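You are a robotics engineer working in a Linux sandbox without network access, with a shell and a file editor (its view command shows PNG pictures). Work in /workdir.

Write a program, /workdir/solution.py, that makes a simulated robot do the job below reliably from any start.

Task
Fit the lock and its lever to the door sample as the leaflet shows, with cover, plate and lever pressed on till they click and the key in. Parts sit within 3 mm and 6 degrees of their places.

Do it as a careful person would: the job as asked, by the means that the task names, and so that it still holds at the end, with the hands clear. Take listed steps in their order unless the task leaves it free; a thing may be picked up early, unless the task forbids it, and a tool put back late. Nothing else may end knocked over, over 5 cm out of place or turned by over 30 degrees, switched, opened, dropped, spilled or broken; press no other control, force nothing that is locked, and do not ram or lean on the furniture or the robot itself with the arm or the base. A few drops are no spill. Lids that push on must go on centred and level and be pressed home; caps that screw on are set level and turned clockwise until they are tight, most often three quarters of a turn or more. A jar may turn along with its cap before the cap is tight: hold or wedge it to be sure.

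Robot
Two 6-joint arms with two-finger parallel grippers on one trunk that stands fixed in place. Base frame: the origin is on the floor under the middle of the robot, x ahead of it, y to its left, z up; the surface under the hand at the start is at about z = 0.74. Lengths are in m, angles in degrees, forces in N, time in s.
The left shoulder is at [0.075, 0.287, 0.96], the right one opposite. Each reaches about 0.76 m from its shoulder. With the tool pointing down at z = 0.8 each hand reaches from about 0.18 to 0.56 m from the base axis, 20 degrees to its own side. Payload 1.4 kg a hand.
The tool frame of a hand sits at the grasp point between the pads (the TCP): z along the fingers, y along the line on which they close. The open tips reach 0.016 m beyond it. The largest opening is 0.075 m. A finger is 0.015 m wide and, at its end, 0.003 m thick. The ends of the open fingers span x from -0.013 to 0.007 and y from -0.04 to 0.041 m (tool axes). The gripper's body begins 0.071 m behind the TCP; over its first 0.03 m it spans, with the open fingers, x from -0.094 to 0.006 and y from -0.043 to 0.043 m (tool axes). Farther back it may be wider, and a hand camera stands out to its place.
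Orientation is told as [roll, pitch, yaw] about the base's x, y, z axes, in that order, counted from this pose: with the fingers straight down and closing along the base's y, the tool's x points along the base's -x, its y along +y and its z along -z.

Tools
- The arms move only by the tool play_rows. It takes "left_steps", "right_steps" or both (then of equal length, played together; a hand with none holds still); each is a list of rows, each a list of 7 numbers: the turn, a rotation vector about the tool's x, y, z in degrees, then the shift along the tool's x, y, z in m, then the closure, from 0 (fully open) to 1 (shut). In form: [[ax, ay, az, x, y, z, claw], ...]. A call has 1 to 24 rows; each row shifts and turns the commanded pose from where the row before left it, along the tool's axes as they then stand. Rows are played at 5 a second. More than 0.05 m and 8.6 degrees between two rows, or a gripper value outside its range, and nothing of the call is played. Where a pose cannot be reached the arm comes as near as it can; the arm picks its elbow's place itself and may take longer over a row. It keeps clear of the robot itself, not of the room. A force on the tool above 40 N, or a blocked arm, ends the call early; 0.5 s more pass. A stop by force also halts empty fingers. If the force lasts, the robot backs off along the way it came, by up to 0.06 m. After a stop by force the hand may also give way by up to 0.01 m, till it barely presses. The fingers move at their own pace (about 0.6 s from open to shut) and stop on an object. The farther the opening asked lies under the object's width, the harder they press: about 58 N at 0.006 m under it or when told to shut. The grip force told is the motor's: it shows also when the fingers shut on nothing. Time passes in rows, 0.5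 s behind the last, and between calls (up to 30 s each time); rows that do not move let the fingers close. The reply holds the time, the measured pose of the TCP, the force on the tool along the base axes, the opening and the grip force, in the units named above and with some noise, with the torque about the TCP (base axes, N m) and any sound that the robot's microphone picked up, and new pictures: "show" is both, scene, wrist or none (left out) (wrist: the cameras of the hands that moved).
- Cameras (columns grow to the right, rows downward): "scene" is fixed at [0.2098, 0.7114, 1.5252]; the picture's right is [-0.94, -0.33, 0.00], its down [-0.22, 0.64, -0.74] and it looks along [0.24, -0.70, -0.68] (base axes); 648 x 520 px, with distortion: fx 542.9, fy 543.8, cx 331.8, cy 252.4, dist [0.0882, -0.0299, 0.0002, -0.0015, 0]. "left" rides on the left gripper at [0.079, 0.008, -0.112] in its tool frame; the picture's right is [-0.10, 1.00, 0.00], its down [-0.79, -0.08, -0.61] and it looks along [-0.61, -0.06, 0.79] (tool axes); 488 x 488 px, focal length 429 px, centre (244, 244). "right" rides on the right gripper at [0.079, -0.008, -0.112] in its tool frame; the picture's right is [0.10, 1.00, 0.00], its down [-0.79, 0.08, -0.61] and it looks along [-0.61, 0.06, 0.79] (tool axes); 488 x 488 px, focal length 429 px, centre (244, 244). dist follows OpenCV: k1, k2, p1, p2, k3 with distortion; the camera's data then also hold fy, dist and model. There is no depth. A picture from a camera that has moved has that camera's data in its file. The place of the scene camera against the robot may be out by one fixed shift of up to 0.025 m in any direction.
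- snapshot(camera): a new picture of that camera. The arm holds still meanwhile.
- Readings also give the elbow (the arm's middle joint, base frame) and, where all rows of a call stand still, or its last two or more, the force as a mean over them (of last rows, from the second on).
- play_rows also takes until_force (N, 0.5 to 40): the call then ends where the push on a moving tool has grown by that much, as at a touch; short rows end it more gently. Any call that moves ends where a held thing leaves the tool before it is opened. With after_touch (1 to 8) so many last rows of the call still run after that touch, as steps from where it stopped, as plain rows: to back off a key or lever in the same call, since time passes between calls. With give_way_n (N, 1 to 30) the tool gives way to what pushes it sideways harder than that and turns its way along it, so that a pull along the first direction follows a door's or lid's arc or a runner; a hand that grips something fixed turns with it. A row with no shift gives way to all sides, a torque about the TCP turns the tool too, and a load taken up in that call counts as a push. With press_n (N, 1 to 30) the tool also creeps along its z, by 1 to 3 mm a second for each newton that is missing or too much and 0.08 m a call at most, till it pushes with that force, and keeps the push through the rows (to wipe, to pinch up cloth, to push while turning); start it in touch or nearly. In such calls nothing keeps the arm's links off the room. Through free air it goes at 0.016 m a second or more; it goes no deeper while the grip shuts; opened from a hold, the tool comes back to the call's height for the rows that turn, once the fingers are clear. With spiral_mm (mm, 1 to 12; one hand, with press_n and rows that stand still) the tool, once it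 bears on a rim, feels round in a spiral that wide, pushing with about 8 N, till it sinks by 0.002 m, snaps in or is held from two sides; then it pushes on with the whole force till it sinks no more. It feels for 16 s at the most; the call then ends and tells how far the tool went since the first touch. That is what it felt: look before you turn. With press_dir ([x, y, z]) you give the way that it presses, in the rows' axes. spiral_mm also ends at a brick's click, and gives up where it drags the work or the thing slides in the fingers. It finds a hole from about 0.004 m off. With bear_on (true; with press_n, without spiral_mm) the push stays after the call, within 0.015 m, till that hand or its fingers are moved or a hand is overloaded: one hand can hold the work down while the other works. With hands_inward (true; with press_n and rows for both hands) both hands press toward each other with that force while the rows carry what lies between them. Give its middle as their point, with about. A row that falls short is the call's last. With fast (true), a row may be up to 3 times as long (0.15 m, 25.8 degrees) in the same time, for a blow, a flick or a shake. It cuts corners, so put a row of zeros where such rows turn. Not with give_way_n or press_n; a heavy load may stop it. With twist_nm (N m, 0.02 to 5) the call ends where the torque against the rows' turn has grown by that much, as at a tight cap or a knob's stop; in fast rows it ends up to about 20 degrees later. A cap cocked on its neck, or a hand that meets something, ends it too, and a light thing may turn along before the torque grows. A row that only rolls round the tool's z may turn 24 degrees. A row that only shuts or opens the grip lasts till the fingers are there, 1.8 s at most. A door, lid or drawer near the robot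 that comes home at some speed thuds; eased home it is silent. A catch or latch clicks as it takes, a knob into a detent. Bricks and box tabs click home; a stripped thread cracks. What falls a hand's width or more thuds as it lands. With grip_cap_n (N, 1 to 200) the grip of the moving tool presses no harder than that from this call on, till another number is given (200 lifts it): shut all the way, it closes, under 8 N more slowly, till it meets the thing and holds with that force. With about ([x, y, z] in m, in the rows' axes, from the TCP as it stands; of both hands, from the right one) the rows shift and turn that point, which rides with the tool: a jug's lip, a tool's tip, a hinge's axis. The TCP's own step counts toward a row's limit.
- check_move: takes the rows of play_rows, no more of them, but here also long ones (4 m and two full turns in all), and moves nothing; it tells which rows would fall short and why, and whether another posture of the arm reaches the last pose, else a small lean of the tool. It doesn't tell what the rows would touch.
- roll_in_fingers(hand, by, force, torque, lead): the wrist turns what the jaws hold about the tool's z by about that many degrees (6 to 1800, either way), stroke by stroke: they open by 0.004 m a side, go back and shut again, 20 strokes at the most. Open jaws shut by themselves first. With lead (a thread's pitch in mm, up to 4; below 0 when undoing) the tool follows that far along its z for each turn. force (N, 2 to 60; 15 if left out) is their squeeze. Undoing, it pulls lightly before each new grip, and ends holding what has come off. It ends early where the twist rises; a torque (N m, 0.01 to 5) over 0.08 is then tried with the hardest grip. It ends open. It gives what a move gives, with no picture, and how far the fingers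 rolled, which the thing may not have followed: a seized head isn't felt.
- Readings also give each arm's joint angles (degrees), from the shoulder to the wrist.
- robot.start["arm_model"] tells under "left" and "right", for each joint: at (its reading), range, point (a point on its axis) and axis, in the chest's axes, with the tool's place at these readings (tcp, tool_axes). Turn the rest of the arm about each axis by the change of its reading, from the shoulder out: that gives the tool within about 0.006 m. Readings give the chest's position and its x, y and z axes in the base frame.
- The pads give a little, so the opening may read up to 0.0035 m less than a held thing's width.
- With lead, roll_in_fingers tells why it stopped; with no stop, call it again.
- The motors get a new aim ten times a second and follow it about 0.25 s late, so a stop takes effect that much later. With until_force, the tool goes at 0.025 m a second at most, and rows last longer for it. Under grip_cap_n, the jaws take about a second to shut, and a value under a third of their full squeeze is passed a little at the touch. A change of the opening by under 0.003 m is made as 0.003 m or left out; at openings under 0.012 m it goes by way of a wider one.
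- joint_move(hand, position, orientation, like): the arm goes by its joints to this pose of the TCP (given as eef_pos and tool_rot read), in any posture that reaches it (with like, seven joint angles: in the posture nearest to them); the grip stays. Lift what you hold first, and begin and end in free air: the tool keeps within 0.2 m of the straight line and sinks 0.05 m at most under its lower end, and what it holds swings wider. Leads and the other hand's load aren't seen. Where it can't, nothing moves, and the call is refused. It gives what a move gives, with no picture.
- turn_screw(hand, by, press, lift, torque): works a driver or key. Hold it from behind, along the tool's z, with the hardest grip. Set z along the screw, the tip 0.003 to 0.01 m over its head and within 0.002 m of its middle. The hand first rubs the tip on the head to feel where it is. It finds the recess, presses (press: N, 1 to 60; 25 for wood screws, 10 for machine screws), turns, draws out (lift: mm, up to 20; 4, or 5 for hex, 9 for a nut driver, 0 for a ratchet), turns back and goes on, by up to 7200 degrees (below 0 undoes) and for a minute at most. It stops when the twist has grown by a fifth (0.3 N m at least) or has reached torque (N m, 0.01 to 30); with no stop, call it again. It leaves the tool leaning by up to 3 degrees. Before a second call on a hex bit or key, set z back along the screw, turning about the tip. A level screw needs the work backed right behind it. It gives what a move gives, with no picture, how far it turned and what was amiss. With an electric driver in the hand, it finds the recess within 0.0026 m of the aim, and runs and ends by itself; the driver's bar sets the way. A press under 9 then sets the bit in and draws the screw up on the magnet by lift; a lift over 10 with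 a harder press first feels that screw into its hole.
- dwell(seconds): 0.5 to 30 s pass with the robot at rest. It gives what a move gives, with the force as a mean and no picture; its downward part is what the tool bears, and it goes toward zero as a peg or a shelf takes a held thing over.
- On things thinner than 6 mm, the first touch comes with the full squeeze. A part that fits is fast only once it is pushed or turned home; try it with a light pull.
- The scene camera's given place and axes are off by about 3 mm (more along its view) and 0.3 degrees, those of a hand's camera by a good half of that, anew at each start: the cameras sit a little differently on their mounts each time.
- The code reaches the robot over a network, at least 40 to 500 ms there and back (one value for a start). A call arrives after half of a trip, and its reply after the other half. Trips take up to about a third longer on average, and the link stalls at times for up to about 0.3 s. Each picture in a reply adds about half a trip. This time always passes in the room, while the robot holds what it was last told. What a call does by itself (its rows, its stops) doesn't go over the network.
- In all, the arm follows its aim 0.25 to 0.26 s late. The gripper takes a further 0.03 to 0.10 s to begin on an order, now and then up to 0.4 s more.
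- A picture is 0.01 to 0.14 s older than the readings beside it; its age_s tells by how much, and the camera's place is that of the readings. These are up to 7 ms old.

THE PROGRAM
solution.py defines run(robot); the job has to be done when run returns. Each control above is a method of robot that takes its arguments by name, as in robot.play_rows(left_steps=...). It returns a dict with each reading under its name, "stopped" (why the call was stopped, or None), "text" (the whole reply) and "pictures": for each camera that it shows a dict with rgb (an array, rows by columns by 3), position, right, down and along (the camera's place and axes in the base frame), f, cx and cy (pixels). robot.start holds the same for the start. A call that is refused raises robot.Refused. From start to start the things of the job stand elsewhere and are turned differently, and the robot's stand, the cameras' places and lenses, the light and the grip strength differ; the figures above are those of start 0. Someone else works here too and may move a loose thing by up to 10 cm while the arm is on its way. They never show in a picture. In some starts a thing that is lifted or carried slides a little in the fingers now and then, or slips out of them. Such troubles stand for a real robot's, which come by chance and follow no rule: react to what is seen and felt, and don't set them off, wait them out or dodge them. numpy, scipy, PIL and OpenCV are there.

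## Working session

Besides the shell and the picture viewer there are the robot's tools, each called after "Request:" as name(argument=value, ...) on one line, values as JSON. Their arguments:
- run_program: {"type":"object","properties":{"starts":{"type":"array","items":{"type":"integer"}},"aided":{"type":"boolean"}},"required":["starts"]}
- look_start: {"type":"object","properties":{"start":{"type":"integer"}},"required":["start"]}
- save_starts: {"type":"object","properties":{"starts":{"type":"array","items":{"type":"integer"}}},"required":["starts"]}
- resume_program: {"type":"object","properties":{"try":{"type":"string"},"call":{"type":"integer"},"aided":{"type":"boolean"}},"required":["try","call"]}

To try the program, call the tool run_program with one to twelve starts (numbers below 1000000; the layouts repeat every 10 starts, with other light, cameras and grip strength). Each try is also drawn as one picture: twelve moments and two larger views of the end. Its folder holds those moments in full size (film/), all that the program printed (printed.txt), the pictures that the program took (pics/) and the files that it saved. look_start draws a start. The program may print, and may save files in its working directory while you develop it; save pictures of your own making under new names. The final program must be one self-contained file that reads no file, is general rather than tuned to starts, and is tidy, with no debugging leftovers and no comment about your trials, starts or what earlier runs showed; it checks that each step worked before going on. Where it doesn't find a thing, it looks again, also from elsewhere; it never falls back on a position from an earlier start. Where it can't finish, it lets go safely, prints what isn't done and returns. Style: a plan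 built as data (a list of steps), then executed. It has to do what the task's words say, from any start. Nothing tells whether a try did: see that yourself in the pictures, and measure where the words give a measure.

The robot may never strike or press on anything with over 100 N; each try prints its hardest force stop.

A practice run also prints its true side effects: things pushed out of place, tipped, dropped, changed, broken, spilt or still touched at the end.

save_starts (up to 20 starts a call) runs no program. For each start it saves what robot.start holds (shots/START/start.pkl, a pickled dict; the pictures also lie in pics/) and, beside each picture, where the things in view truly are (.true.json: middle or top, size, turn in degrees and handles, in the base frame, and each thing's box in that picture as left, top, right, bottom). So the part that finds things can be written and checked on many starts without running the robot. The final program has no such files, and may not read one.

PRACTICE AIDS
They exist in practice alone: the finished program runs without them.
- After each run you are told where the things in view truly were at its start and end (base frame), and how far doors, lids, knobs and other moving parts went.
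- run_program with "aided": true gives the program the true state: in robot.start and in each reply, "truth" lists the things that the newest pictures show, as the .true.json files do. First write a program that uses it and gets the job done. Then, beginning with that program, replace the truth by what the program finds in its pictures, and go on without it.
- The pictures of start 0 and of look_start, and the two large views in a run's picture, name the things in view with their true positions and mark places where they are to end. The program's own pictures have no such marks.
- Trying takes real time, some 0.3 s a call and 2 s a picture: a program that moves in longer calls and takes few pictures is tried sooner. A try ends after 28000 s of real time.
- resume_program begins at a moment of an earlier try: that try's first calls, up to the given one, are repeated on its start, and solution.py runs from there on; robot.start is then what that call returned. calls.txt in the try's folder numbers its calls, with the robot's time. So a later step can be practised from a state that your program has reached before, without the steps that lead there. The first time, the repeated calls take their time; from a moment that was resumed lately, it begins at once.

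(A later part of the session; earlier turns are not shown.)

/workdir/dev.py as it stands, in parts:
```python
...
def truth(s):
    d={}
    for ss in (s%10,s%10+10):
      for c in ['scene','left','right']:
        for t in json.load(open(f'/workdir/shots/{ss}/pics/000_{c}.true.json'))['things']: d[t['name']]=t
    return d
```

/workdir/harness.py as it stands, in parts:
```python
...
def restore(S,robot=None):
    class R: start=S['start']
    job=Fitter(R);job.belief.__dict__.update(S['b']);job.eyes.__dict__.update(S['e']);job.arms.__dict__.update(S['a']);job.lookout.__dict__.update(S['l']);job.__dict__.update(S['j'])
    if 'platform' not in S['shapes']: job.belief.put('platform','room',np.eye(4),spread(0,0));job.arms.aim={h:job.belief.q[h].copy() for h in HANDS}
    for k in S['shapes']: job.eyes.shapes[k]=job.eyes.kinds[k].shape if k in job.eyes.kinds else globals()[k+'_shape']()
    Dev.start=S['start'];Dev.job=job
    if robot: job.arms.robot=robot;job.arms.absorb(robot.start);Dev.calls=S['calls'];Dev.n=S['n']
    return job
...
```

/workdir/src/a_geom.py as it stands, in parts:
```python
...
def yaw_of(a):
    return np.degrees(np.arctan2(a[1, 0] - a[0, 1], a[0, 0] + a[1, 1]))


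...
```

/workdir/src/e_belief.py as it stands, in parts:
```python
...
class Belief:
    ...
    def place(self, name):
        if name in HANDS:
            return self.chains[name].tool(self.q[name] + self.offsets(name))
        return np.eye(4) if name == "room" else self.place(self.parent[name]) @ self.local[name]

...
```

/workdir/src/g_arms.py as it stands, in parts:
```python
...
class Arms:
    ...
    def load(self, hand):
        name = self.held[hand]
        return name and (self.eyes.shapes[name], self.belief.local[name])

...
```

```bash
cd /workdir && cat src/f_eyes.py src/g_arms.py src/h_parts.py
```

```text
# ---------------------------------------------------------------- finding and following things

class Kind:
    """A thing that rests on the table: its shape and height, and how it is looked for."""

    def __init__(self, shape, height, yaws=(0,), step=0.002, paint="any", probes=((0, 0, 0),), least=(0.6, 90)):
        self.shape, self.resting, self.yaws, self.step = shape, pose(height * MM * Z), yaws, step
        self.paint, self.probes, self.least = paint, np.array(probes) * MM, least


def kinds():
    ring = [(21, 0, 0), (0, 21, 0), (-21, 0, 0), (0, -21, 0)]
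    return {
        "door": Kind(door_with_mortise(), 65.5, range(-20, 21, 4), 0.004, least=(0.6, 250)),
        "holder": Kind(holder_shape(), 30, range(-48, 49, 4), 0.004, least=(0.62, 150)),
        "lock": Kind(lock_shape(), 31, range(-48, 49, 4), 0.004, "grey", [(-10, -35, 7)], (0.62, 220)),
        "cylinder": Kind(cylinder_shape(), 68, range(0, 360, 20), 0.002, "brass", [(0, 0, -5), (0, 0, -30)], (0.56, 100)),
        "plate": Kind(plate_shape(), 8.9, range(0, 360, 20), 0.002, "grey", ring, (0.7, 110)),
        "cover": Kind(cover_shape(), 8.9, (0,), 0.002, "grey", ring, (0.74, 90)),
    }


BENCH = (0.16, 0.78, -0.64, 0.64)


class Eyes:
    """Fits the things' shapes to the hand cameras' pictures and keeps the belief up to date."""

    def __init__(self, start):
        self.belief = Belief(start)
        self.kinds = kinds()
        self.shapes = {}
        self.opening = {hand: start[hand + "_gripper_width"] for hand in HANDS}
        self.belief.put("table", "room", pose(TABLE * Z), spread((0, 0, 3), (0.05, 0.05, 0)))
        self.add("platform", platform_shape(), "room", np.eye(4), spread(0, 0))

    def open_picture(self, hand, data):
        picture = Picture(data)
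        picture.hand, picture.camera = hand, hand + " camera"
        picture.read = camera_pose(data) @ inv(self.belief.mounts[hand])
        picture.blockers = [(finger_shape(self.opening[hand]), inv(self.belief.local[picture.camera]), 1.5 * MM)]
        self.belief.moved(hand, picture.read)
        return picture

    def blockers(self, picture, name):
        back = inv(self.belief.place(picture.camera))
        other = HANDS[picture.hand == "left"]
        found = [(shape, back @ self.belief.place(key), -0.6 * MM) for key, shape in self.shapes.items() if key != name]
        return found + [(hand_shape(round(self.opening[other] / 0.002) * 0.002), back @ self.belief.place(other), 2 * MM)]

    def see_fingers(self, picture):
        """Learns from the fingers' edges how the camera sits on its hand."""
        shape = finger_shape(self.opening[picture.hand])
        shape.solids = []
        blockers, picture.blockers = picture.blockers, []
        expected, cov = self.belief.expect(picture.camera, picture.hand)
        fit = fit_near(picture, shape, expected, 2 * cov + spread(0.3, 0.05), tries=8)
        picture.blockers = blockers
        if fit.good(0.68):
            self.belief.learn(picture.camera, picture.hand, fit.place, fit.information, fit.pull)
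        return fit

    def see(self, picture, name, doubt=spread(0.5, 0.3), quality=0.42, count=30):
        """Fits a thing near where it is believed to be. Gives the fit, or None if it isn't seen there."""
        expected, cov = self.belief.expect(picture.camera, name)
        shape, blockers = self.shapes[name], self.blockers(picture, name)
        if len(picture.project(shape, expected, blockers)[0]) < 0.8 * count:
            return None
        fit = fit_near(picture, shape, expected, 2 * cov + doubt, blockers)
        surprise = self.belief.surprise(picture.camera, name, fit)
        note(picture, name, fit, surprise)
        if not fit.good(quality, count):
            return None
        if surprise > 30:
            self.belief.loosen(name, doubt)
        self.belief.learn(picture.camera, name, fit.place, fit.information, fit.pull)
        return fit

    def candidates(self, picture, name, area=BENCH):
        """Fits of a thing at the likeliest places on the table, best first."""
        kind = self.kinds[name]
        table, cov = self.belief.expect(picture.camera, "table")
        found = []
        for place in sweep(picture, inv(table), kind, area):
            spin = 0.5 * (kind.yaws[1] - kind.yaws[0]) if len(kind.yaws) > 1 else 0.1
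            slopes = adjoint(inv(place))
            slopes[[0, 1, 5]] = 0
            doubt = slopes @ cov @ slopes.T + spread((kind.step / MM, kind.step / MM, 1), (0.3, 0.3, spin))
            doubt += np.linalg.norm(doubt[2, 2]) * np.diag([0.5, 0.5, 0, 0, 0, 0])
            found.append(fit_near(picture, kind.shape, table @ place, doubt, self.blockers(picture, name)))
        found.sort(key=lambda fit: -fit.quality * min(1, fit.count / 80))
        if found and found[0].good(0.35):
            doubt = spread(1.5, (1, 1, spin / 2) if kind.step > 0.003 else (0.2, 0.2, spin / 2))
            again = fit_near(picture, kind.shape, found[0].place, doubt, self.blockers(picture, name), tries=6)
            if again.quality > found[0].quality + 0.02:
                found[0] = again
        return found

    def convincing(self, name, fit):
        holes = name == "cylinder" or (fit.holes or 0) > 0.66
        return fit.good(*self.kinds[name].least) and holes

    def add(self, name, shape, parent, local, cov):
        self.belief.put(name, parent, local, cov)
        self.shapes[name] = shape

    def settle(self, picture, name, fit):
        """Takes a fit as the first sight of a thing that rests on the table."""
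        kind = self.kinds[name]
        place = self.belief.between("table", picture.camera)[0] @ fit.place
        resting = flat(*place[:2, 3], 0, yaw_of(place)) @ kind.resting
        self.add(name, kind.shape, "table", resting, spread((40, 40, 1.5 if name == "door" else 0.4), (0.1, 0.1, 5)))
        self.belief.learn(picture.camera, name, fit.place, fit.information, fit.pull)


def note(*what):
    pass


# ---------------------------------------------------------------- moving

class Setback(Exception):
    """A step did not go as it should."""


def downward(azimuth, lean):
    """Tool axes with level closing: straight down, leaned forward by some degrees, turned to an azimuth."""
    return turn(Z, azimuth) @ turn(Y, -lean) @ np.diag([-1.0, 1, -1])


def eased(count):
    """Shares of a way for rows that start and stop gently."""
    t = np.arange(1, count + 1) / count
    return t - 0.6 * np.sin(2 * np.pi * t) / (2 * np.pi)


class Arms:
    """Moves the hands to true poses along ways that are clear of all that is known.

    The joints are springs with friction. So an arm's aim leads its joints by what its load and
    the wanted push bend them, by a learnt bias and by the play that friction leaves.
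    """

    OPEN = 0.075
    STIFFNESS = np.array([80, 80, 80, 10, 10, 10.0])
    PLAY = np.array([0.25, 0.65, 0.55, 0.6, 0.6, 0.45])
    TRAIL = np.array([0.1, 0.3, 0.12, 0.2, 0.25, 0.2])

    def __init__(self, robot, eyes):
        self.robot, self.eyes, self.belief = robot, eyes, eyes.belief
        self.chains = self.belief.chains
        self.claw = {hand: 0.0 for hand in HANDS}
        self.held = {hand: None for hand in HANDS}
        self.weight = {hand: (0.0, 0 * Z) for hand in HANDS}
        self.bias = {hand: np.zeros(6) for hand in HANDS}
        self.idle_bias = dict(self.bias)
        self.absorb(robot.start)
        self.aim = {hand: self.belief.q[hand].copy() for hand in HANDS}

    def absorb(self, reply):
        self.reply = reply
        for hand in HANDS:
            self.belief.moved(hand, read_pose(reply, hand))
            self.eyes.opening[hand] = reply[hand + "_gripper_width"]
        return reply

    def picture(self, hand):
        reply = self.robot.snapshot(camera=hand)
        return self.eyes.open_picture(hand, reply["pictures"][hand])

    def true_joints(self, hand):
        return self.belief.q[hand] + self.belief.offsets(hand)

    def as_read(self, hand, tool):
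        """What the joints will read when the tool truly stands so."""
        return self.chains[hand].joints(tool) - self.belief.offsets(hand)

    def margin(self, hand, tool):
        return self.chains[hand].margin(self.as_read(hand, tool))

    def bending(self, hand, q, force, point, torque=0 * Z):
        """The degrees by which the joints give when the tool bears with a force at one of its points."""
        tool, points, lines = self.chains[hand].links(q + self.belief.offsets(hand))
        return np.degrees((np.cross(lines, carry(tool, point) - points) @ force + lines @ torque) / self.STIFFNESS)

    def steady(self, hand, q):
        """The aim that holds the arm at these joints in free air."""
        weight, middle = self.weight[hand]
        return q + self.bias[hand] + self.bending(hand, q, weight * Z, middle)

    def weigh(self, hand, middle):
        """Learns the weight of what the hand carries from how far the arm sags."""
        q = self.belief.q[hand]
        per_newton = self.bending(hand, q, Z, middle) / self.PLAY
        sag = (self.aim[hand] - q - self.idle_bias[hand]) / self.PLAY
        self.weight[hand] = per_newton @ sag / (per_newton @ per_newton), middle
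        self.bias[hand] = self.idle_bias[hand]
        return self.weight[hand][0]

    def lag(self, hand):
        return self.aim[hand] - self.steady(hand, self.belief.q[hand])

    def play(self, hand, aims, free=True):
        """Plays rows through these aims. In free air, what friction can't explain goes into the bias."""
        chain, rows, reached = self.chains[hand], [], []
        for aim in aims:
            before = reached[-1] if reached else self.aim[hand]
            aim = np.clip(aim, chain.limits[:, 0] + 1, chain.limits[:, 1] - 1)
            count = 1 + int(max(np.divide(apart(chain.tool(before), chain.tool(aim)), (0.04, 7))))
            for a, b in zip(np.linspace(before, aim, count + 1), np.linspace(before, aim, count + 1)[1:]):
                step = six_of(inv(chain.tool(a)) @ chain.tool(b))
                rows.append([*np.degrees(step[3:]).tolist(), *step[:3].tolist(), self.claw[hand]])
                reached.append(b)
        for first in range(0, len(rows), 24):
            reply = self.absorb(self.robot.play_rows(**{hand + "_steps": rows[first:first + 24]}))
            self.aim[hand] = reached[first:first + 24][-1]
            if reply["stopped"] or "out of reach" in reply["text"]:
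                self.aim[hand] = self.steady(hand, self.belief.q[hand])
                return reply
        if free:
            lag = self.lag(hand)
            self.bias[hand] = self.bias[hand] + lag - np.clip(lag, -self.PLAY, self.PLAY)
        return reply

    def follow(self, hand, path, push=None, free=True):
        """Leads the joints along a path of readings. A push is a force and the tool's point that it acts at."""
        aims, before = [], self.belief.q[hand]
        lag = np.clip(self.lag(hand), -self.TRAIL, self.TRAIL)
        for q in path:
            lag = np.clip(lag + 1.5 * (q - before), -self.TRAIL, self.TRAIL)
            aims.append(self.steady(hand, q) + lag + (self.bending(hand, q, *push) if push else 0))
            before = q
        return self.play(hand, aims, free and not push)

    def fingers(self, hand, opening):
        self.claw[hand] = float(np.clip(1 - opening / self.OPEN, 0, 1))
        return self.play(hand, [self.aim[hand]] * 3, free=False)

    def line(self, hand, tool, pace):
        """Joint readings along the straight way from where the tool is to a pose."""
        start = self.belief.place(hand)
        distance, angle = apart(start, tool)
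        spin = rotvec(inv(start) @ tool)
        shares = eased(2 + int(max(distance / pace, angle / 3.5)))
        return [self.as_read(hand, shifted(start @ pose(axes=rot(t * spin)), t * (tool - start)[:3, 3])) for t in shares]

    def glide(self, hand, tool, pace=0.012, **options):
        """Goes in a straight line, by about `pace` a row."""
        return self.follow(hand, self.line(hand, tool, pace), **options)

    def miss(self, hand, tool):
        """The shift and the turn in degrees, along the room's axes, from the tool to a pose."""
        here = self.belief.place(hand)
        return tool[:3, 3] - here[:3, 3], np.degrees(rotvec(tool[:3, :3] @ here[:3, :3].T))

    # -- room

    def bodies(self, hand, q, opening, load):
        """The shapes of an arm, and of a load given as (shape, pose in the tool), where these joints put them."""
        tool, points, lines = self.chains[hand].links(q)
        back = unit(points[2] - points[3])
        found = [(hand_shape(round(opening / 0.002) * 0.002), tool),
                 (forearm_shape(), pose(points[3], np.c_[np.cross(lines[3], back), lines[3], back]))]
        return found + ([(load[0], tool @ load[1])] if load else [])

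    def load(self, hand):
        name = self.held[hand]
        return name and (self.eyes.shapes[name], self.belief.local[name])

    def obstacles(self, hand, without=()):
        names = [name for name in self.eyes.shapes if name not in (*without, *self.held.values())]
        return [(self.eyes.shapes[name], self.belief.place(name)) for name in names]

    def other_arm(self, hand):
        other = HANDS[hand == "left"]
        return self.bodies(other, self.true_joints(other), self.eyes.opening[other], self.load(other))

    def room(self, bodies, obstacles, table=True, limit=0.03):
        """The least room between these bodies and the obstacles, up to a limit."""
        least = limit
        for shape, place in bodies:
            if table:
                least = min(least, carry(place, shape.cloud)[:, 2].min() - self.belief.place("table")[2, 3])
            least = min([least] + [gap(shape, place, *obstacle, limit) for obstacle in obstacles])
        return least

    def raised(self, hand, q, degrees):
        """Joints that swing the arm up from the shoulder and keep the tool's pitch as far as they can."""
        return q + (0, -degrees, 0, min(degrees, max(self.chains[hand].limits[3, 1] - 6 - q[3], 0)), 0, 0)

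    def route(self, hand, goal):
        """Joint waypoints to a goal; the way is lifted as much as it takes to be clear."""
        start = self.true_joints(hand)
        obstacles = self.obstacles(hand) + self.other_arm(hand)
        opening = max(self.eyes.opening[hand], self.OPEN * (1 - self.claw[hand]))

        def room(q):
            return self.room(self.bodies(hand, q, opening, self.load(hand)), obstacles)
        ends = [(q, min(room(q), 0.025) - 0.003) for q in (start, goal)]
        best = (-np.inf, None)
        for first, last in ((0, 0), (6, 6), (12, 12), (18, 6), (6, 18), (20, 20), (30, 30), (42, 42)):
            way = [start, self.raised(hand, start, first), self.raised(hand, goal, last), goal]
            worst = np.inf
            for a, b in zip(way, way[1:]):
                for q in np.linspace(a, b, 2 + int(np.abs((b - a) * (1, 1, 0.7, 0.5, 0.4, 0.4)).max() / 3))[1:]:
                    needed = min([0.022] + [near + 0.0015 * np.abs(q - end).max() for end, near in ends])
                    worst = min(worst, room(q) - needed) if worst > best[0] else worst
            if worst > best[0]:
                best = worst, way
            if worst >= 0:
                break
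        if best[0] < -0.014:
            raise Setback("no clear way for the %s hand" % hand)
        return best[1]

    def travel(self, hand, tool, pace=1.0):
        """Goes through free air by the joints."""
        chain = self.chains[hand]
        way = np.array(self.route(hand, chain.joints(tool))) - self.belief.offsets(hand)
        fine = np.vstack([np.linspace(a, b, 40) for a, b in zip(way, way[1:])])
        poses = [chain.tool(q) for q in fine]
        costs = np.cumsum([0] + [max(np.divide(apart(a, b), (0.028, 4.8))) + 1e-9 for a, b in zip(poses, poses[1:])])
        marks = eased(2 + int(costs[-1] / pace)) * costs[-1]
        path = list(np.array([np.interp(marks, costs, column) for column in fine.T]).T)
        reply = self.follow(hand, path + path[-1:])
        if reply["stopped"]:
            raise Setback("the %s hand was stopped on its way: %s" % (hand, reply["stopped"]))
        distance, angle = apart(self.belief.place(hand), tool)
        if distance > 0.006 or angle > 2:
            self.glide(hand, tool)

    def polar(self, hand, radius, azimuth, height, lean):
        """A tool pose by its distance from the arm's base and its azimuth, counted outward."""
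        azimuth *= 1 if hand == "left" else -1
        place = self.chains[hand].base * (1, 1, 0) + turn(Z, azimuth) @ (radius, 0, TABLE + height)
        return pose(place, downward(azimuth, lean))

    def park(self, hand):
        home = self.polar(hand, 0.19, 20, 0.28, 3)
        if apart(self.belief.place(hand), home)[0] > 0.03:
            self.travel(hand, home)


# ---------------------------------------------------------------- the parts, their seats and their grips

class Grip:
    """A way to hold a part: the tool's pose in the part's frame and the point between the pads."""

    def __init__(self, tool, point, width, cost, way, tolerance, squares=False):
        self.tool, self.point, self.width, self.cost = tool, np.array(point) * MM, width * MM, cost
        self.way, self.tolerance, self.squares = way, np.array(tolerance) * MM, squares


def grips_from_above(point, width, azimuths, cost=0.0, squares=False, ahead=2.0, leans=range(-15, 50, 5)):
    """Grips with level closing that bring the fingertips' lowest corner down to a point."""
    found = []
    for azimuth in azimuths:
        for lean in leans:
            axes = downward(azimuth, lean)
            corner = min(((7, 0, 16), (-5, 0, 15)), key=lambda tip: (axes @ tip)[2])
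            place = np.add(point, turn(Z, azimuth) @ X * -ahead * np.sign(lean + 5)) - axes @ corner
            found.append(Grip(pose(place * MM, axes), point, width, cost + 0.12 * abs(lean - 5), -Z, (1.3, 1.3, 1.2), squares))
    return found


def lock_grips():
    """Grips from the front: one pad under the forend, the other over it with its tip on the case."""
    found = []
    for dip in range(14, 23, 2):
        along, _, up = turn(Y, dip).T
        for y in (-30, -17, -4):
            lower, upper = np.array([-55, y, -9.8]), np.array([-52, y, 9.8])
            tip = lower + along * (13.5 + (upper - lower) @ along)
            width = max((upper - lower) @ up, (7 - tip[2]) / up[2] - 0.5)
            for swing in range(-16, 25, 4):
                for side in (-1, 1):
                    axes = turn(Y, dip) @ turn(Z, swing) @ np.c_[side * Y, side * Z, X]
                    place = tip + up * width / 2 - axes @ (1, 0, 15.5)
                    cost = 0.35 * (dip - 14) ** 2 + 0.1 * abs(swing) + 0.15 * (y + 30)
                    found.append(Grip(pose(place * MM, axes), (lower + upper) / 2, width, cost, along, (3, 2.5, 1.0)))
    return found


class Part:
    """A part's seat in the door's frame, in millimetres, and how it gets there."""

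    def __init__(self, name, seat, engaged, lift, grips, turns=(0,), way=-Z, slack=14, weight=(0.3, (0, 0, 0)), entry=np.eye(4)):
        self.entry = entry
        self.weight, self.middle = weight[0], np.array(weight[1]) * MM
        self.name, self.seat, self.grips, self.turns, self.way = name, pose(np.array(seat) * MM), grips, turns, way
        self.engaged, self.lift, self.slack = engaged * MM, lift * MM, slack * MM


def parts():
    all_round = range(0, 360, 15)
    return {part.name: part for part in [
        Part("lock", (0, 0, -19.8), 80, 30, lock_grips(), way=X, slack=20, weight=(4.4, (-18, -30, 0)),
             entry=about((24.7, -30, 0), turn(Y, 3))),
        Part("cylinder", (0, -72, 13.4), 54.6, 15,
             grips_from_above((0, -3, -10.5), 17, (90, 270))
             + grips_from_above((0, -8, -10.5), 33, (0, 180), 3)),
        Part("spindle", (0, 0, 30), 62, 32, grips_from_above((0, 0, -18), 8, (0,), squares=True), range(0, 360, 90)),
        Part("rose", (0, 0, 7.7), 39, 18, grips_from_above((0, 0, -6), 50, all_round), (0, 180), slack=20),
        Part("cover", (0, 0, 9), 30, 12, grips_from_above((0, 0, -7), 54, all_round), all_round, slack=20),
        Part("plate", (0, -80.1, 8.9), 13.4, 12, grips_from_above((0, 0, -7), 54, all_round), slack=20),
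        Part("lever", (0, 0, 9), 21, 32, grips_from_above((0, 0, 28), 19, (0, 180))),
        Part("key", (0, -72, 40), 30, 32,
             grips_from_above((0, 0, -16), 5.2, (90, 270), squares=True)
             + grips_from_above((0, 0, -16), 24.6, (0, 180), 3)),
    ]}


ON_HOLDER = {"spindle": (spindle_shape, (-40, 75, 67)), "rose": (rose_shape, (30, 60, 7.7)),
             "lever": (lever_shape, (20, -60, 0.3)), "key": (key_shape, (-40, -60, 30))}
```

```bash
cd /workdir && cat src/i_search.py src/j_job.py harness.py dev.py solution.py resume.txt tmp/x.py
```

```text
# ---------------------------------------------------------------- looking

class Lookout:
    """Takes the cameras to where they see what is wanted."""

    SURVEY = [(0.33, -35, 0.33, 20), (0.42, -33, 0.26, 24), (0.2, -40, 0.27, 3), (0.2, 10, 0.27, 3), (0.33, 8, 0.33, 20)]
    FARTHER = [(0.3, 25, 0.3, 8), (0.42, 20, 0.3, 18), (0.42, -8, 0.3, 18), (0.14, -15, 0.3, -5), (0.22, 50, 0.3, 0),
               (0.3, -60, 0.3, 8), (0.28, -15, 0.24, 5)]

    def __init__(self, arms):
        self.arms, self.eyes, self.belief = arms, arms.eyes, arms.belief
        self.calibrated = set()

    def landmarks(self, picture):
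        for name in ("door", "holder"):
            if name in self.eyes.shapes:
                self.eyes.see(picture, name, quality=0.5, count=90)

    def look(self, hand, *names, **options):
        """Takes a picture and fits the landmarks and the named things. Gives the last one's fit."""
        picture = self.arms.picture(hand)
        self.landmarks(picture)
        return [None, *[self.eyes.see(picture, name, **options) for name in names]][-1]

    def calibrate(self, picture):
        """Ties an arm's errors to the door sample by a first sight of it."""
        self.eyes.see_fingers(picture)
        fits = self.eyes.candidates(picture, "door", (0.4, 0.72, -0.2, 0.2))
        if not fits or not self.eyes.convincing("door", fits[0]):
            return
        if "door" in self.eyes.shapes:
            self.belief.learn(picture.camera, "door", fits[0].place, fits[0].information, fits[0].pull)
        else:
            self.eyes.settle(picture, "door", fits[0])
            self.eyes.add("stand", stand_shape(), "door", np.eye(4), spread(0, 0))
        self.calibrated.add(picture.hand)

    def spot(self, picture, name, area=BENCH):
        """Searches a picture for a thing that rests on the table and enters it if it is there."""
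        fits = [fit for fit in self.eyes.candidates(picture, name, area) if self.eyes.convincing(name, fit)]
        note(picture, name, fits[0] if fits else Fit(np.eye(4)), -1)
        if not fits:
            return False
        self.eyes.settle(picture, name, fits[0])
        if name == "lock":
            self.eyes.add("rest", rest_shape(), "table", self.belief.local[name], spread(0, 0))
        if name == "holder":
            for key, (shape, place) in ON_HOLDER.items():
                if self.belief.parent.get(key, "holder") == "holder":
                    self.eyes.add(key, shape(), "holder", pose(np.array(place) * MM), spread(0.6, 1.5))
        return True

    def survey(self, names):
        """Looks round with both hands till all these things are found."""
        for views in (self.SURVEY, self.FARTHER):
            for hand in HANDS:
                if self.arms.held[hand]:
                    continue
                for view in views:
                    if len(self.calibrated) == 2 and all(name in self.eyes.shapes for name in names):
                        break
                    self.arms.travel(hand, self.arms.polar(hand, *view))
                    picture = self.arms.picture(hand)
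                    if hand not in self.calibrated:
                        self.calibrate(picture)
                    else:
                        self.landmarks(picture)
                    for name in names if hand in self.calibrated else ():
                        if name not in self.eyes.shapes:
                            self.spot(picture, name)
                        elif name != "holder":
                            self.eyes.see(picture, name, quality=0.55, count=self.eyes.kinds[name].least[1])
                self.arms.park(hand)
        missing = [name for name in ("door", *names) if name not in self.eyes.shapes]
        if missing or len(self.calibrated) < 2:
            raise Setback("could not find the " + ", ".join(missing or ["door"]))

    def viewpoint(self, hand, target, avoid=(), distance=0.21, elevation=55, azimuth=None, margin=0.025):
        """A tool pose from which the hand's camera sees a point above its fingers, clear of what is to be avoided."""
        arms = self.arms
        inward = target - arms.chains[hand].base
        facing = np.degrees(np.arctan2(inward[1], inward[0]))
        wanted = facing if azimuth is None else azimuth
        aim = turn(X, -np.degrees(np.arctan(115 / 429)))
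        options = []
        for far in distance + np.array([0, 0.04, 0.08, 0.14]):
            for steep in range(20, 86, 8):
                for round_ in facing + np.arange(-100, 101, 12.5):
                    sight = turn(Z, round_) @ turn(Y, steep)
                    axes = sight @ np.c_[Y, Z, X] @ aim
                    tool = pose(target - far * sight[:, 0], axes) @ inv(self.belief.local[hand + " camera"])
                    if arms.margin(hand, tool) > 5:
                        cost = (far - distance) * 400 + 0.7 * abs(steep - elevation) + 0.4 * abs(wrap(round_ - wanted))
                        options.append((cost, tool))
        obstacles = arms.obstacles(hand) + list(avoid)
        for _, tool in sorted(options, key=lambda option: option[0]):
            eye = (tool @ self.belief.local[hand + " camera"])[:3, 3]
            near = target + 0.03 * unit(eye - target) + 0.008 * np.vstack([np.eye(3), -np.eye(3)])
            if any(shape.hides(carry(inv(place), near), carry(inv(place), eye)).sum() > 1 for shape, place in obstacles):
                continue
            bodies = arms.bodies(hand, arms.chains[hand].joints(tool), arms.OPEN, None)
            if arms.room(bodies, obstacles, limit=margin) >= margin:
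                return tool
        return None


# ---------------------------------------------------------------- the job

class Choice:
    """A hand, a grip and the pose that the part is to be brought to."""

    def __init__(self, cost, hand, grip, goal):
        self.cost, self.hand, self.grip, self.goal = cost, hand, grip, goal


class Fitter:
    def __init__(self, robot):
        self.eyes = Eyes(robot.start)
        self.arms = Arms(robot, self.eyes)
        self.lookout = Lookout(self.arms)
        self.belief = self.eyes.belief
        self.parts = parts()

    def survey(self):
        for hand in HANDS:
            self.arms.park(hand)
        self.lookout.survey(["holder", "lock", "cylinder", "plate", "cover"])

    # -- planning

    def pick_poses(self, part, grip, place):
        """The tool's poses for taking a part that stands at a place: coming near, holding, lifted."""
        tool = place @ grip.tool
        return [shifted(tool, -0.04 * place[:3, :3] @ grip.way), tool, shifted(tool, (part.lift + 0.008) * Z)]

    def seat_poses(self, part, grip, seat):
        """The tool's poses for fitting a part: before its seat and in it."""
        door = self.belief.place("door")
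        return [door @ shifted(seat, -(part.engaged + 0.01) * part.way) @ part.entry @ grip.tool,
                door @ shifted(seat, -0.03 * part.way[0] * part.way) @ grip.tool]

    def strain(self, hand, poses):
        """A cost for nearing the joints' limits, without bound beyond them."""
        margin = min(self.arms.margin(hand, tool) for tool in poses)
        return np.inf if margin < 3 else 40 / margin

    def crowding(self, hand, part, grip, poses, without):
        """A cost for coming near other things, without bound at a touch."""
        obstacles = self.arms.obstacles(hand, without)
        least = 0.015
        for tool in poses:
            (gripper, place), forearm = self.arms.bodies(hand, self.arms.chains[hand].joints(tool), grip.width + part.slack, None)
            height = carry(place, gripper.cloud[gripper.cloud[:, 2] < -0.012])[:, 2].min() - self.belief.place("table")[2, 3]
            least = min(least, height + 0.003, self.arms.room([forearm], obstacles, limit=least),
                        self.arms.room([(gripper, place)], obstacles, False, least))
        return np.inf if least < 0.004 else 0.05 / least

    def choose(self, part, place):
        """The best way to bring a part from a place straight to its seat, or None."""
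        options = []
        for hand in HANDS:
            for grip in part.grips:
                picking = self.pick_poses(part, grip, place)
                cost = grip.cost + self.strain(hand, picking)
                for spin in part.turns if cost < np.inf else ():
                    seat = part.seat @ flat(0, 0, 0, spin)
                    options.append(Choice(cost + self.strain(hand, self.seat_poses(part, grip, seat)), hand, grip, seat))
        best = Choice(np.inf, None, None, None)
        for option in sorted(options, key=lambda option: option.cost):
            if option.cost + 3 >= best.cost:
                break
            own = (part.name, self.belief.parent[part.name], "rest" if part.name == "lock" else None)
            option.cost += self.crowding(option.hand, part, option.grip, self.pick_poses(part, option.grip, place), own)
            if option.cost < best.cost:
                poses = self.seat_poses(part, option.grip, option.goal)
                option.cost += self.crowding(option.hand, part, option.grip, poses, (part.name,))
            best = min(best, option, key=lambda choice: choice.cost)
        return best if best.hand else None

    # -- taking

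    def settle(self, hand, aim, tolerance, tries=8):
        """Corrects the tool's pose till it is within a tolerance along each of its axes."""
        for _ in range(tries):
            miss = six_of(inv(aim) @ self.belief.place(hand))
            note("settle", miss)
            if (np.abs(miss[:3]) < tolerance).all() and np.abs(miss[3:]).max() < np.radians(1.2):
                return True
            self.arms.glide(hand, aim, 0.006)
        return False

    def take(self, part, hand, grip):
        arms, belief, name = self.arms, self.belief, part.name

        def aim(back=0.0):
            return belief.place(name) @ shifted(grip.tool, -back * grip.way)
        arms.claw[hand] = max(0, 1 - (grip.width + part.slack) / arms.OPEN)
        arms.travel(hand, aim(0.04))
        if not self.lookout.look(hand, name):
            raise Setback("the %s is not where it was" % name)
        self.settle(hand, aim(0.02), 0.003)
        self.lookout.look(hand, name)
        arms.glide(hand, aim(0.005), 0.006)
        self.settle(hand, aim(), grip.tolerance)
        self.lookout.look(hand, name)
        self.settle(hand, aim(), grip.tolerance)
        belief.hang(name, hand)
        arms.held[hand] = name
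        arms.idle_bias[hand] = arms.bias[hand]
        reply = arms.fingers(hand, 0)
        note("closed", reply[hand + "_gripper_width"] / MM, grip.width / MM, reply[hand + "_gripper_force"])
        belief.loosen(name, spread(1.5, 2))
        self.lookout.look(hand, name)
        note("in hand", six_of(inv(grip.tool) @ belief.between(name, hand)[0]))
        middle = carry(belief.local[name], part.middle)
        arms.weight[hand] = part.weight, middle
        arms.glide(hand, shifted(belief.place(hand), (part.lift + 0.008) * Z), 0.006)
        note("weight", arms.weigh(hand, middle))
        belief.loosen(name, spread(1, 4))
        self.lookout.look(hand, name)
        note("in hand", six_of(inv(grip.tool) @ belief.between(name, hand)[0]))
# development harness: logging, annotated pictures, checkpoints
import os
np.set_printoptions(precision=2,suppress=True,linewidth=250)
class Dev: job=None;calls=0;last=None;n=0;items=[];t=0
def flush_pic():
    if Dev.last is not None:
        os.makedirs('dbg',exist_ok=True);cv2.imwrite('dbg/%03d.jpg'%Dev.last.n,draw(Dev.last,Dev.items,2,None,0.75),[1,88]);Dev.last=None
def log(*a):
    with open('log.txt','a') as f: print('%5.1f'%Dev.t,*a,file=f)
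def note(*w):
    if isinstance(w[0],Picture):
        p,name,fit,s=w;E=Dev.job.eyes
        if Dev.last is not p: flush_pic();Dev.last=p;Dev.items=[]
        if fit.count:
            Dev.items.append((E.shapes.get(name) or E.kinds[name].shape,fit.place,E.blockers(p,name)))
            d=six_of(inv(E.belief.between(p.camera,name)[0])@fit.place)*np.r_[[1e3]*3,[57.3]*3] if s>=0 else ''
            log('  pic',p.n,p.hand[0],name,fit,'s%.0f'%s,np.round(d,1) if s>=0 else 'NEW')
    else: log(*[np.round(x*np.r_[[1e3]*3,[57.3]*3],1) if isinstance(x,np.ndarray) and x.shape==(6,) else np.round(x,1) if isinstance(x,np.ndarray) else x for x in w])
class Spy:
    def __init__(s,robot): s.r=robot;s.start=robot.start;s.Refused=robot.Refused
    def __getattr__(s,k):
        def call(**kw):
            r=getattr(s.r,k)(**kw);Dev.calls+=1;Dev.t=r.get('time_s',Dev.t)
            extra=[l for l in r['text'].split('\n') if not l.startswith(('time_s','left_','right_','chest','left joints','right joints'))]
            opts={a:b for a,b in kw.items() if not a.endswith('_steps') and a not in('camera','press_dir')}
            if k!='snapshot' and (extra or opts or r['stopped']):
                h='left' if 'left_steps' in kw or kw.get('hand')=='left' else 'right'
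                log('CALL',Dev.calls,k,opts,'F',r.get(h+'_force'),' | '.join(extra)[:400])
            if k=='snapshot':
                Dev.n+=1;os.makedirs('raw',exist_ok=True)
            return r
        return call
_open=Eyes.open_picture
def _op(self,hand,data):
    p=_open(self,hand,data);p.n=Dev.n
    if Dev.last is not None: flush_pic()
    Dev.last=p;Dev.items=[]
    pickle.dump((hand,data,state(Dev.job)),open('raw/%03d.pkl'%p.n,'wb'))
    return p
Eyes.open_picture=_op
def state(job):
    b=dict(job.belief.__dict__);b.pop('chains')
    plain=lambda o:{k:v for k,v in o.__dict__.items() if k not in('eyes','arms','lookout','belief','parts','robot','chains','kinds','shapes','reply')}
    return dict(b=b,shapes={k:(v.__dict__) for k,v in job.eyes.shapes.items()} if False else list(job.eyes.shapes),e=plain(job.eyes),a=plain(job.arms),l=plain(job.lookout),j=plain(job),start=Dev.start,calls=Dev.calls,n=Dev.n)
def restore(S,robot=None):
    class R: start=S['start']
    job=Fitter(R);job.belief.__dict__.update(S['b']);job.eyes.__dict__.update(S['e']);job.arms.__dict__.update(S['a']);job.lookout.__dict__.update(S['l']);job.__dict__.update(S['j'])
    if 'platform' not in S['shapes']: job.belief.put('platform','room',np.eye(4),spread(0,0));job.arms.aim={h:job.belief.q[h].copy() for h in HANDS}
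    for k in S['shapes']: job.eyes.shapes[k]=job.eyes.kinds[k].shape if k in job.eyes.kinds else globals()[k+'_shape']()
    Dev.start=S['start'];Dev.job=job
    if robot: job.arms.robot=robot;job.arms.absorb(robot.start);Dev.calls=S['calls'];Dev.n=S['n']
    return job
def checkpoint(job,tag):
    job.arms.absorb(job.arms.robot.dwell(seconds=0.5));S=state(job);S['tag']=tag
    pickle.dump(S,open('ck_%d.pkl'%Dev.calls,'wb'));log('CHECKPOINT',Dev.calls,tag)
def begin(robot):
    spy=Spy(robot)
    if robot.start['time_s']>0:
        me=os.getcwd().split('_start')[-1];f=[l for l in open('/workdir/resume.txt').read().split() if '_start'+me+'/' in l][-1];S=pickle.load(open('/workdir/runs/'+f,'rb'));return restore(S,spy),S['tag']
    Dev.start={k:v for k,v in robot.start.items() if k!='pictures'};Dev.start['pictures']={h:{k:v for k,v in robot.start['pictures'][h].items() if k!='rgb'} for h in HANDS}
    Dev.job=Fitter(spy);return Dev.job,None
import glob,pickle,sys,json,time
for _f in sorted(glob.glob('/workdir/src/*.py')): exec(compile(open(_f).read(),_f,'exec'))
sys.path.insert(0,'/workdir');import mont
np.set_printoptions(precision=2,suppress=True,linewidth=200)
def draw(pic,items,k=2,crop=None,gamma=1.0):
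    im=cv2.resize((((pic.rgb[:,:,::-1]/255.)**gamma)*255).astype('u1'),None,fx=k,fy=k,interpolation=cv2.INTER_CUBIC);U=[]
    for it in items:
        P,u,n,sh=pic.project(it[0],it[1],it[2] if len(it)>2 else ())
        if not len(u): continue
        o,s=pic.crossings(u,n,sh,3);g=(s*np.exp(-.5*(o/.7)**2)).max(1);U.append(u)
        for a,gg in zip(u,g): cv2.circle(im,tuple(((a+.5)*k*8-4).astype(int)),8,(0,255,0) if gg>.4 else (0,0,255),-1,cv2.LINE_AA,3)
    if crop:
        c=((U[0].min(0)+U[0].max(0))/2*k).astype(int) if U else np.array([244*k,200*k]);x0=np.clip(c[0]-crop[0]//2,0,488*k-crop[0]);y0=np.clip(c[1]-crop[1]//2,0,488*k-crop[1])
        return im[y0:y0+crop[1],x0:x0+crop[0]]
    return im
def truth(s):
    d={}
    for ss in (s%10,s%10+10):
      for c in ['scene','left','right']:
        for t in json.load(open(f'/workdir/shots/{ss}/pics/000_{c}.true.json'))['things']: d[t['name']]=t
    return d

exec(open('/workdir/dev.py').read());exec(open('/workdir/harness.py').read())
def run(robot):
  job,tag=begin(robot);A=job.arms;B=job.belief
  try:
    part=job.parts['lock'];c=job.choose(part,B.place('lock'));h=c.hand;log(h,c.cost,c.grip.tool[:3,2]*10)
    job.take(part,c.hand,c.grip)
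    seat=job.parts['lock'].seat;s=1;corner=np.array([24.7,-30+s*82.3,0])*MM
    def tool(d,inset,dz,yaw,pitch=0):
        return B.place('door')@seat@pose(corner+np.array([d-76.6,-s*inset,dz])*MM,turn(Z,-s*yaw)@turn(Y,-pitch))@pose(-corner)@inv(B.local['lock'])
    def show(tag):
        L=inv(seat)@B.between('door','lock')[0];c=(carry(L,corner)-corner)/MM
        log(tag,'d %.1f inset %.1f dz %.1f'%(c[0]+76.6,-s*c[1],c[2]),np.degrees(rotvec(L)),B.q[h],six_of(inv(c0.tool)@inv(B.local['lock'])))
    c0=c.grip
    A.travel(h,tool(-14,3,30,3));show('trav');B.loosen('lock',spread(1,2));job.lookout.look(h,'lock');show('look')
    A.glide(h,tool(-10,3,0,3));show('glide');job.lookout.look(h,'lock');show('look')
    A.glide(h,tool(-6,3,0,3));show('glide');job.lookout.look(h,'lock');show('look')
    job.hand=h;checkpoint(job,'before')
  finally: flush_pic()
009_start20/ck_40.pkl
009_start21/ck_41.pkl
009_start22/ck_25.pkl
009_start23/ck_26.pkl
009_start24/ck_23.pkl
009_start25/ck_24.pkl
009_start26/ck_23.pkl
009_start27/ck_23.pkl
009_start28/ck_17.pkl
009_start29/ck_17.pkl
exec(open('/workdir/dev.py').read());exec(open('/workdir/harness.py').read())
for s in range(20,30):
    job=restore(pickle.load(open(glob.glob(f'runs/009_start{s}/ck_*.pkl')[0],'rb')));B=job.belief
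    if s<26: job.eyes.shapes.pop('cover')
    if s==28: job.eyes.shapes.pop('cylinder')
    t=time.time();c=job.choose(job.parts['lock'],B.place('lock'));R=c.grip.tool
    print(s,c.hand,'%.1f'%c.cost,round(np.degrees(np.arcsin(abs(R[0,1])))),round(np.degrees(np.arcsin(R[1,2]))),np.sign(R[1,0]),c.grip.point[1],job.arms.as_read(c.hand,job.seat_poses(job.parts['lock'],c.grip,c.goal)[0]).round(),'%.1f'%(time.time()-t))
```

View /workdir/start0/pics/000_scene.png

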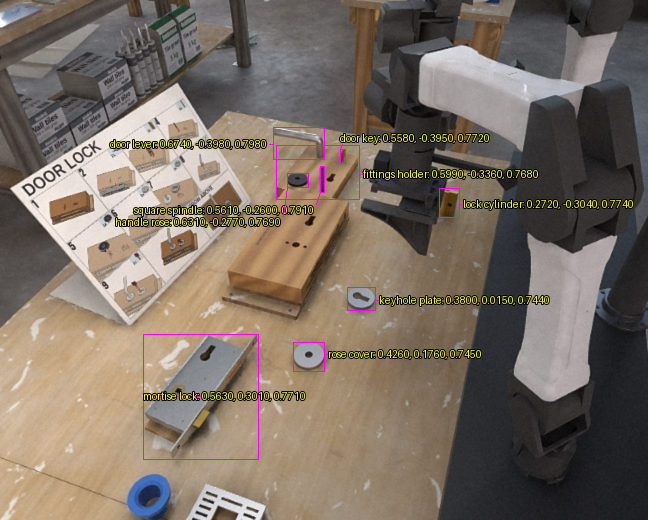

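```bash
cd /workdir && cat > tmp/lay.py <<'E'
exec(open('/workdir/dev.py').read())
for s in range(10):
    t=truth(s);print('L%d'%s,end=' ')
    for k in ('mortise lock','lock cylinder','keyhole plate','rose cover','fittings holder'):
        if k in t:
            v=t[k];p=v.get('middle') or v.get('top');print(k.split()[-1][:4],np.round(p[:2],3),v.get('turn') or v.get('turn_deg') or v.get('yaw'),end=' | ')
    print()
print(truth(0).keys()); print(truth(0)['mortise lock'])
E
python tmp/lay.py; cat tmp/why.py | head -30; tail -30 runs/017*/log.txt
```

```text
L0 exec(open('/workdir/dev.py').read());exec(open('/workdir/harness.py').read())
np.set_printoptions(precision=0)
def why(job,h,part,poses,g,wo):
    out={};A=job.arms;B=job.belief
    for T in poses:
        for k,(s,p) in enumerate(A.bodies(h,A.chains[h].joints(T),g.width+part.slack,None)):
            for n in job.eyes.shapes:
                if n in wo: continue
                d=gap(s,p,job.eyes.shapes[n],B.place(n),.02)
                if d<.012: out[n+str(k)]=round(min(d*1e3,out.get(n+str(k),99)))
            d=carry(p,s.cloud[s.cloud[:,2]<-.012])[:,2].min()-B.place('table')[2,3]
            if d<.012: out['table']=round(d*1e3)
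    return out
  0.0 left 28.882937378967892 [ 8.99  0.   -4.38]
106.2   pic 10 l lock 0.55/267/0.60 s7 [-2.3 -2.8 -0.2  0.2  0.2  0. ]
106.2 settle [ -0.3   0.5 -21.   -0.1   0.2  -0.2]
108.4 settle [-2.8 -1.2 -1.8 -0.  -0.3 -0.2]
108.4   pic 11 l lock 0.55/233/0.66 s6 [-0.4 -0.2 -0.6  0.2  0.4  0.2]
110.4 settle [-2.2 -0.9 -6.7  0.1 -0.   0. ]
111.7 settle [-1.2  0.7 -2.2  0.  -0.   0.1]
112.8 settle [-1.2  0.6 -1.6  0.  -0.   0.1]
113.8 settle [-1.1 -1.7 -0.5 -0.1 -0.2 -0.1]
113.8   pic 12 l lock 0.50/202/0.49 s3 [-1.1  0.2 -0.6  0.1  0.2  0. ]
113.8 settle [-2.  -1.5 -0.6 -0.1 -0.3 -0.1]
115.9 closed 19.3 21.03282902509931 50.7
115.9   pic 13 l lock 0.51/170/0.63 s18 [ 0.4 -0.3 -5.3 -0.3  4.8 -0.3]
115.9 in hand [-1.9 -1.9 -1.2 -4.9  0.   0.1]
118.9 weight 4.331826749081982
118.9   pic 14 l lock 0.48/169/0.74 s0 [ 0.7 -0.2 -0.2 -0.2 -0.1 -0.5]
118.9 in hand [-2.3 -1.9 -1.5 -4.8  0.6  0.1]
124.1 CALL 38 play_rows {} F [-0.2, 0.5, 0.8] heard: thud | stopped in row 16 (left hand): the held thing left the tool; the commanded pose is now the measured oneTraceback (most recent call last):
  File "/workdir/tmp/lay.py", line 6, in <module>
    v=t[k];p=v.get('middle') or v.get('top');print(k.split()[-1][:4],np.round(p[:2],3),v.get('turn') or v.get('turn_deg') or v.get('yaw'),end=' | ')
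                                                                              ~^^^^
TypeError: 'NoneType' object is not subscriptable
```

```bash
cd /workdir && python -c "
import json;d=json.load(open('shots/0/pics/000_scene.true.json'));print(d['things'][0]);print([t['name'] for t in d['things']])"; cat > tmp/lay.py <<'E'
exec(open('/workdir/dev.py').read());exec(open('/workdir/harness.py').read())
for s in range(20,30):
    job=restore(pickle.load(open(glob.glob(f'runs/009_start{s}/ck_*.pkl')[0],'rb')));B=job.belief
    print('L%d'%(s-20),end=' ')
    for k in ('door','lock','cylinder','plate','cover','holder'):
        p=B.place(k);print(k[:4],'%.3f %.3f %4.0f'%(p[0,3],p[1,3],yaw_of(p)),end=' | ')
    print()
E
python tmp/lay.py
```

```text
{'name': 'mortise lock', 'centre': [0.563, 0.301, 0.771], 'size': [0.235, 0.091, 0.02], 'yaw': -96.0, 'tilt': 0, 'foot_top_z': [0.761, 0.781], 'box': [143, 334, 258, 459]}
['mortise lock', 'lock cylinder', 'square spindle', 'handle rose', 'door key', 'rose cover', 'keyhole plate', 'door lever', 'fittings holder']
L0 door 0.531 -0.022    0 | lock 0.587 0.333   -6 | cyli 0.282 -0.305  -92 | plat 0.381 0.018 -100 | cove 0.664 -0.310   -0 | hold 0.602 -0.334   -1 | 
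L1 door 0.534 -0.028   -0 | lock 0.632 0.316   27 | cyli 0.261 -0.305  -91 | plat 0.380 0.242 -113 | cove 0.523 -0.397   -0 | hold 0.501 -0.421   25 | 
L2 door 0.533 -0.061    2 | lock 0.467 0.240    8 | cyli 0.696 -0.495 -124 | plat 0.357 -0.065 -176 | cove 0.480 -0.409   -0 | hold 0.455 -0.430   20 | 
L3 door 0.521 -0.022    0 | lock 0.622 0.249   -3 | cyli 0.595 -0.226  -38 | plat 0.336 -0.100  -27 | cove 0.523 -0.331   -0 | hold 0.474 -0.355    3 | 
L4 door 0.564 -0.032   -1 | lock 0.538 0.263    9 | cyli 0.646 -0.355  -58 | plat 0.385 0.226  -49 | cove 0.459 -0.376   -0 | hold 0.402 -0.389  -11 | 
L5 door 0.527 -0.023   -0 | lock 0.678 0.248  -15 | cyli 0.386 -0.402   96 | plat 0.362 0.093   18 | cove 0.589 -0.415   -0 | hold 0.562 -0.430   21 | 
L6 door 0.531 -0.020    0 | lock 0.617 0.317  -18 | cyli 0.565 -0.254   47 | plat 0.294 -0.008   37 | cove 0.390 0.174   -2 | hold 0.366 -0.417   29 | 
L7 door 0.523 -0.068    1 | lock 0.616 0.256  -24 | cyli 0.339 -0.336   51 | plat 0.438 0.179   68 | cove 0.404 -0.076    0 | hold 0.495 -0.376   -2 | 
L8 door 0.578 0.023    0 | lock 0.618 0.343   26 | cyli 0.395 0.001   50 | plat 0.401 0.066  -19 | cove 0.466 0.435   -0 | hold 0.434 -0.299   -8 | 
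L9 door 0.531 -0.030   -1 | lock 0.634 0.327   16 | cyli 0.458 -0.282  137 | plat 0.364 0.003   39 | cove 0.350 0.142    0 | hold 0.450 -0.423   -5 | 
```

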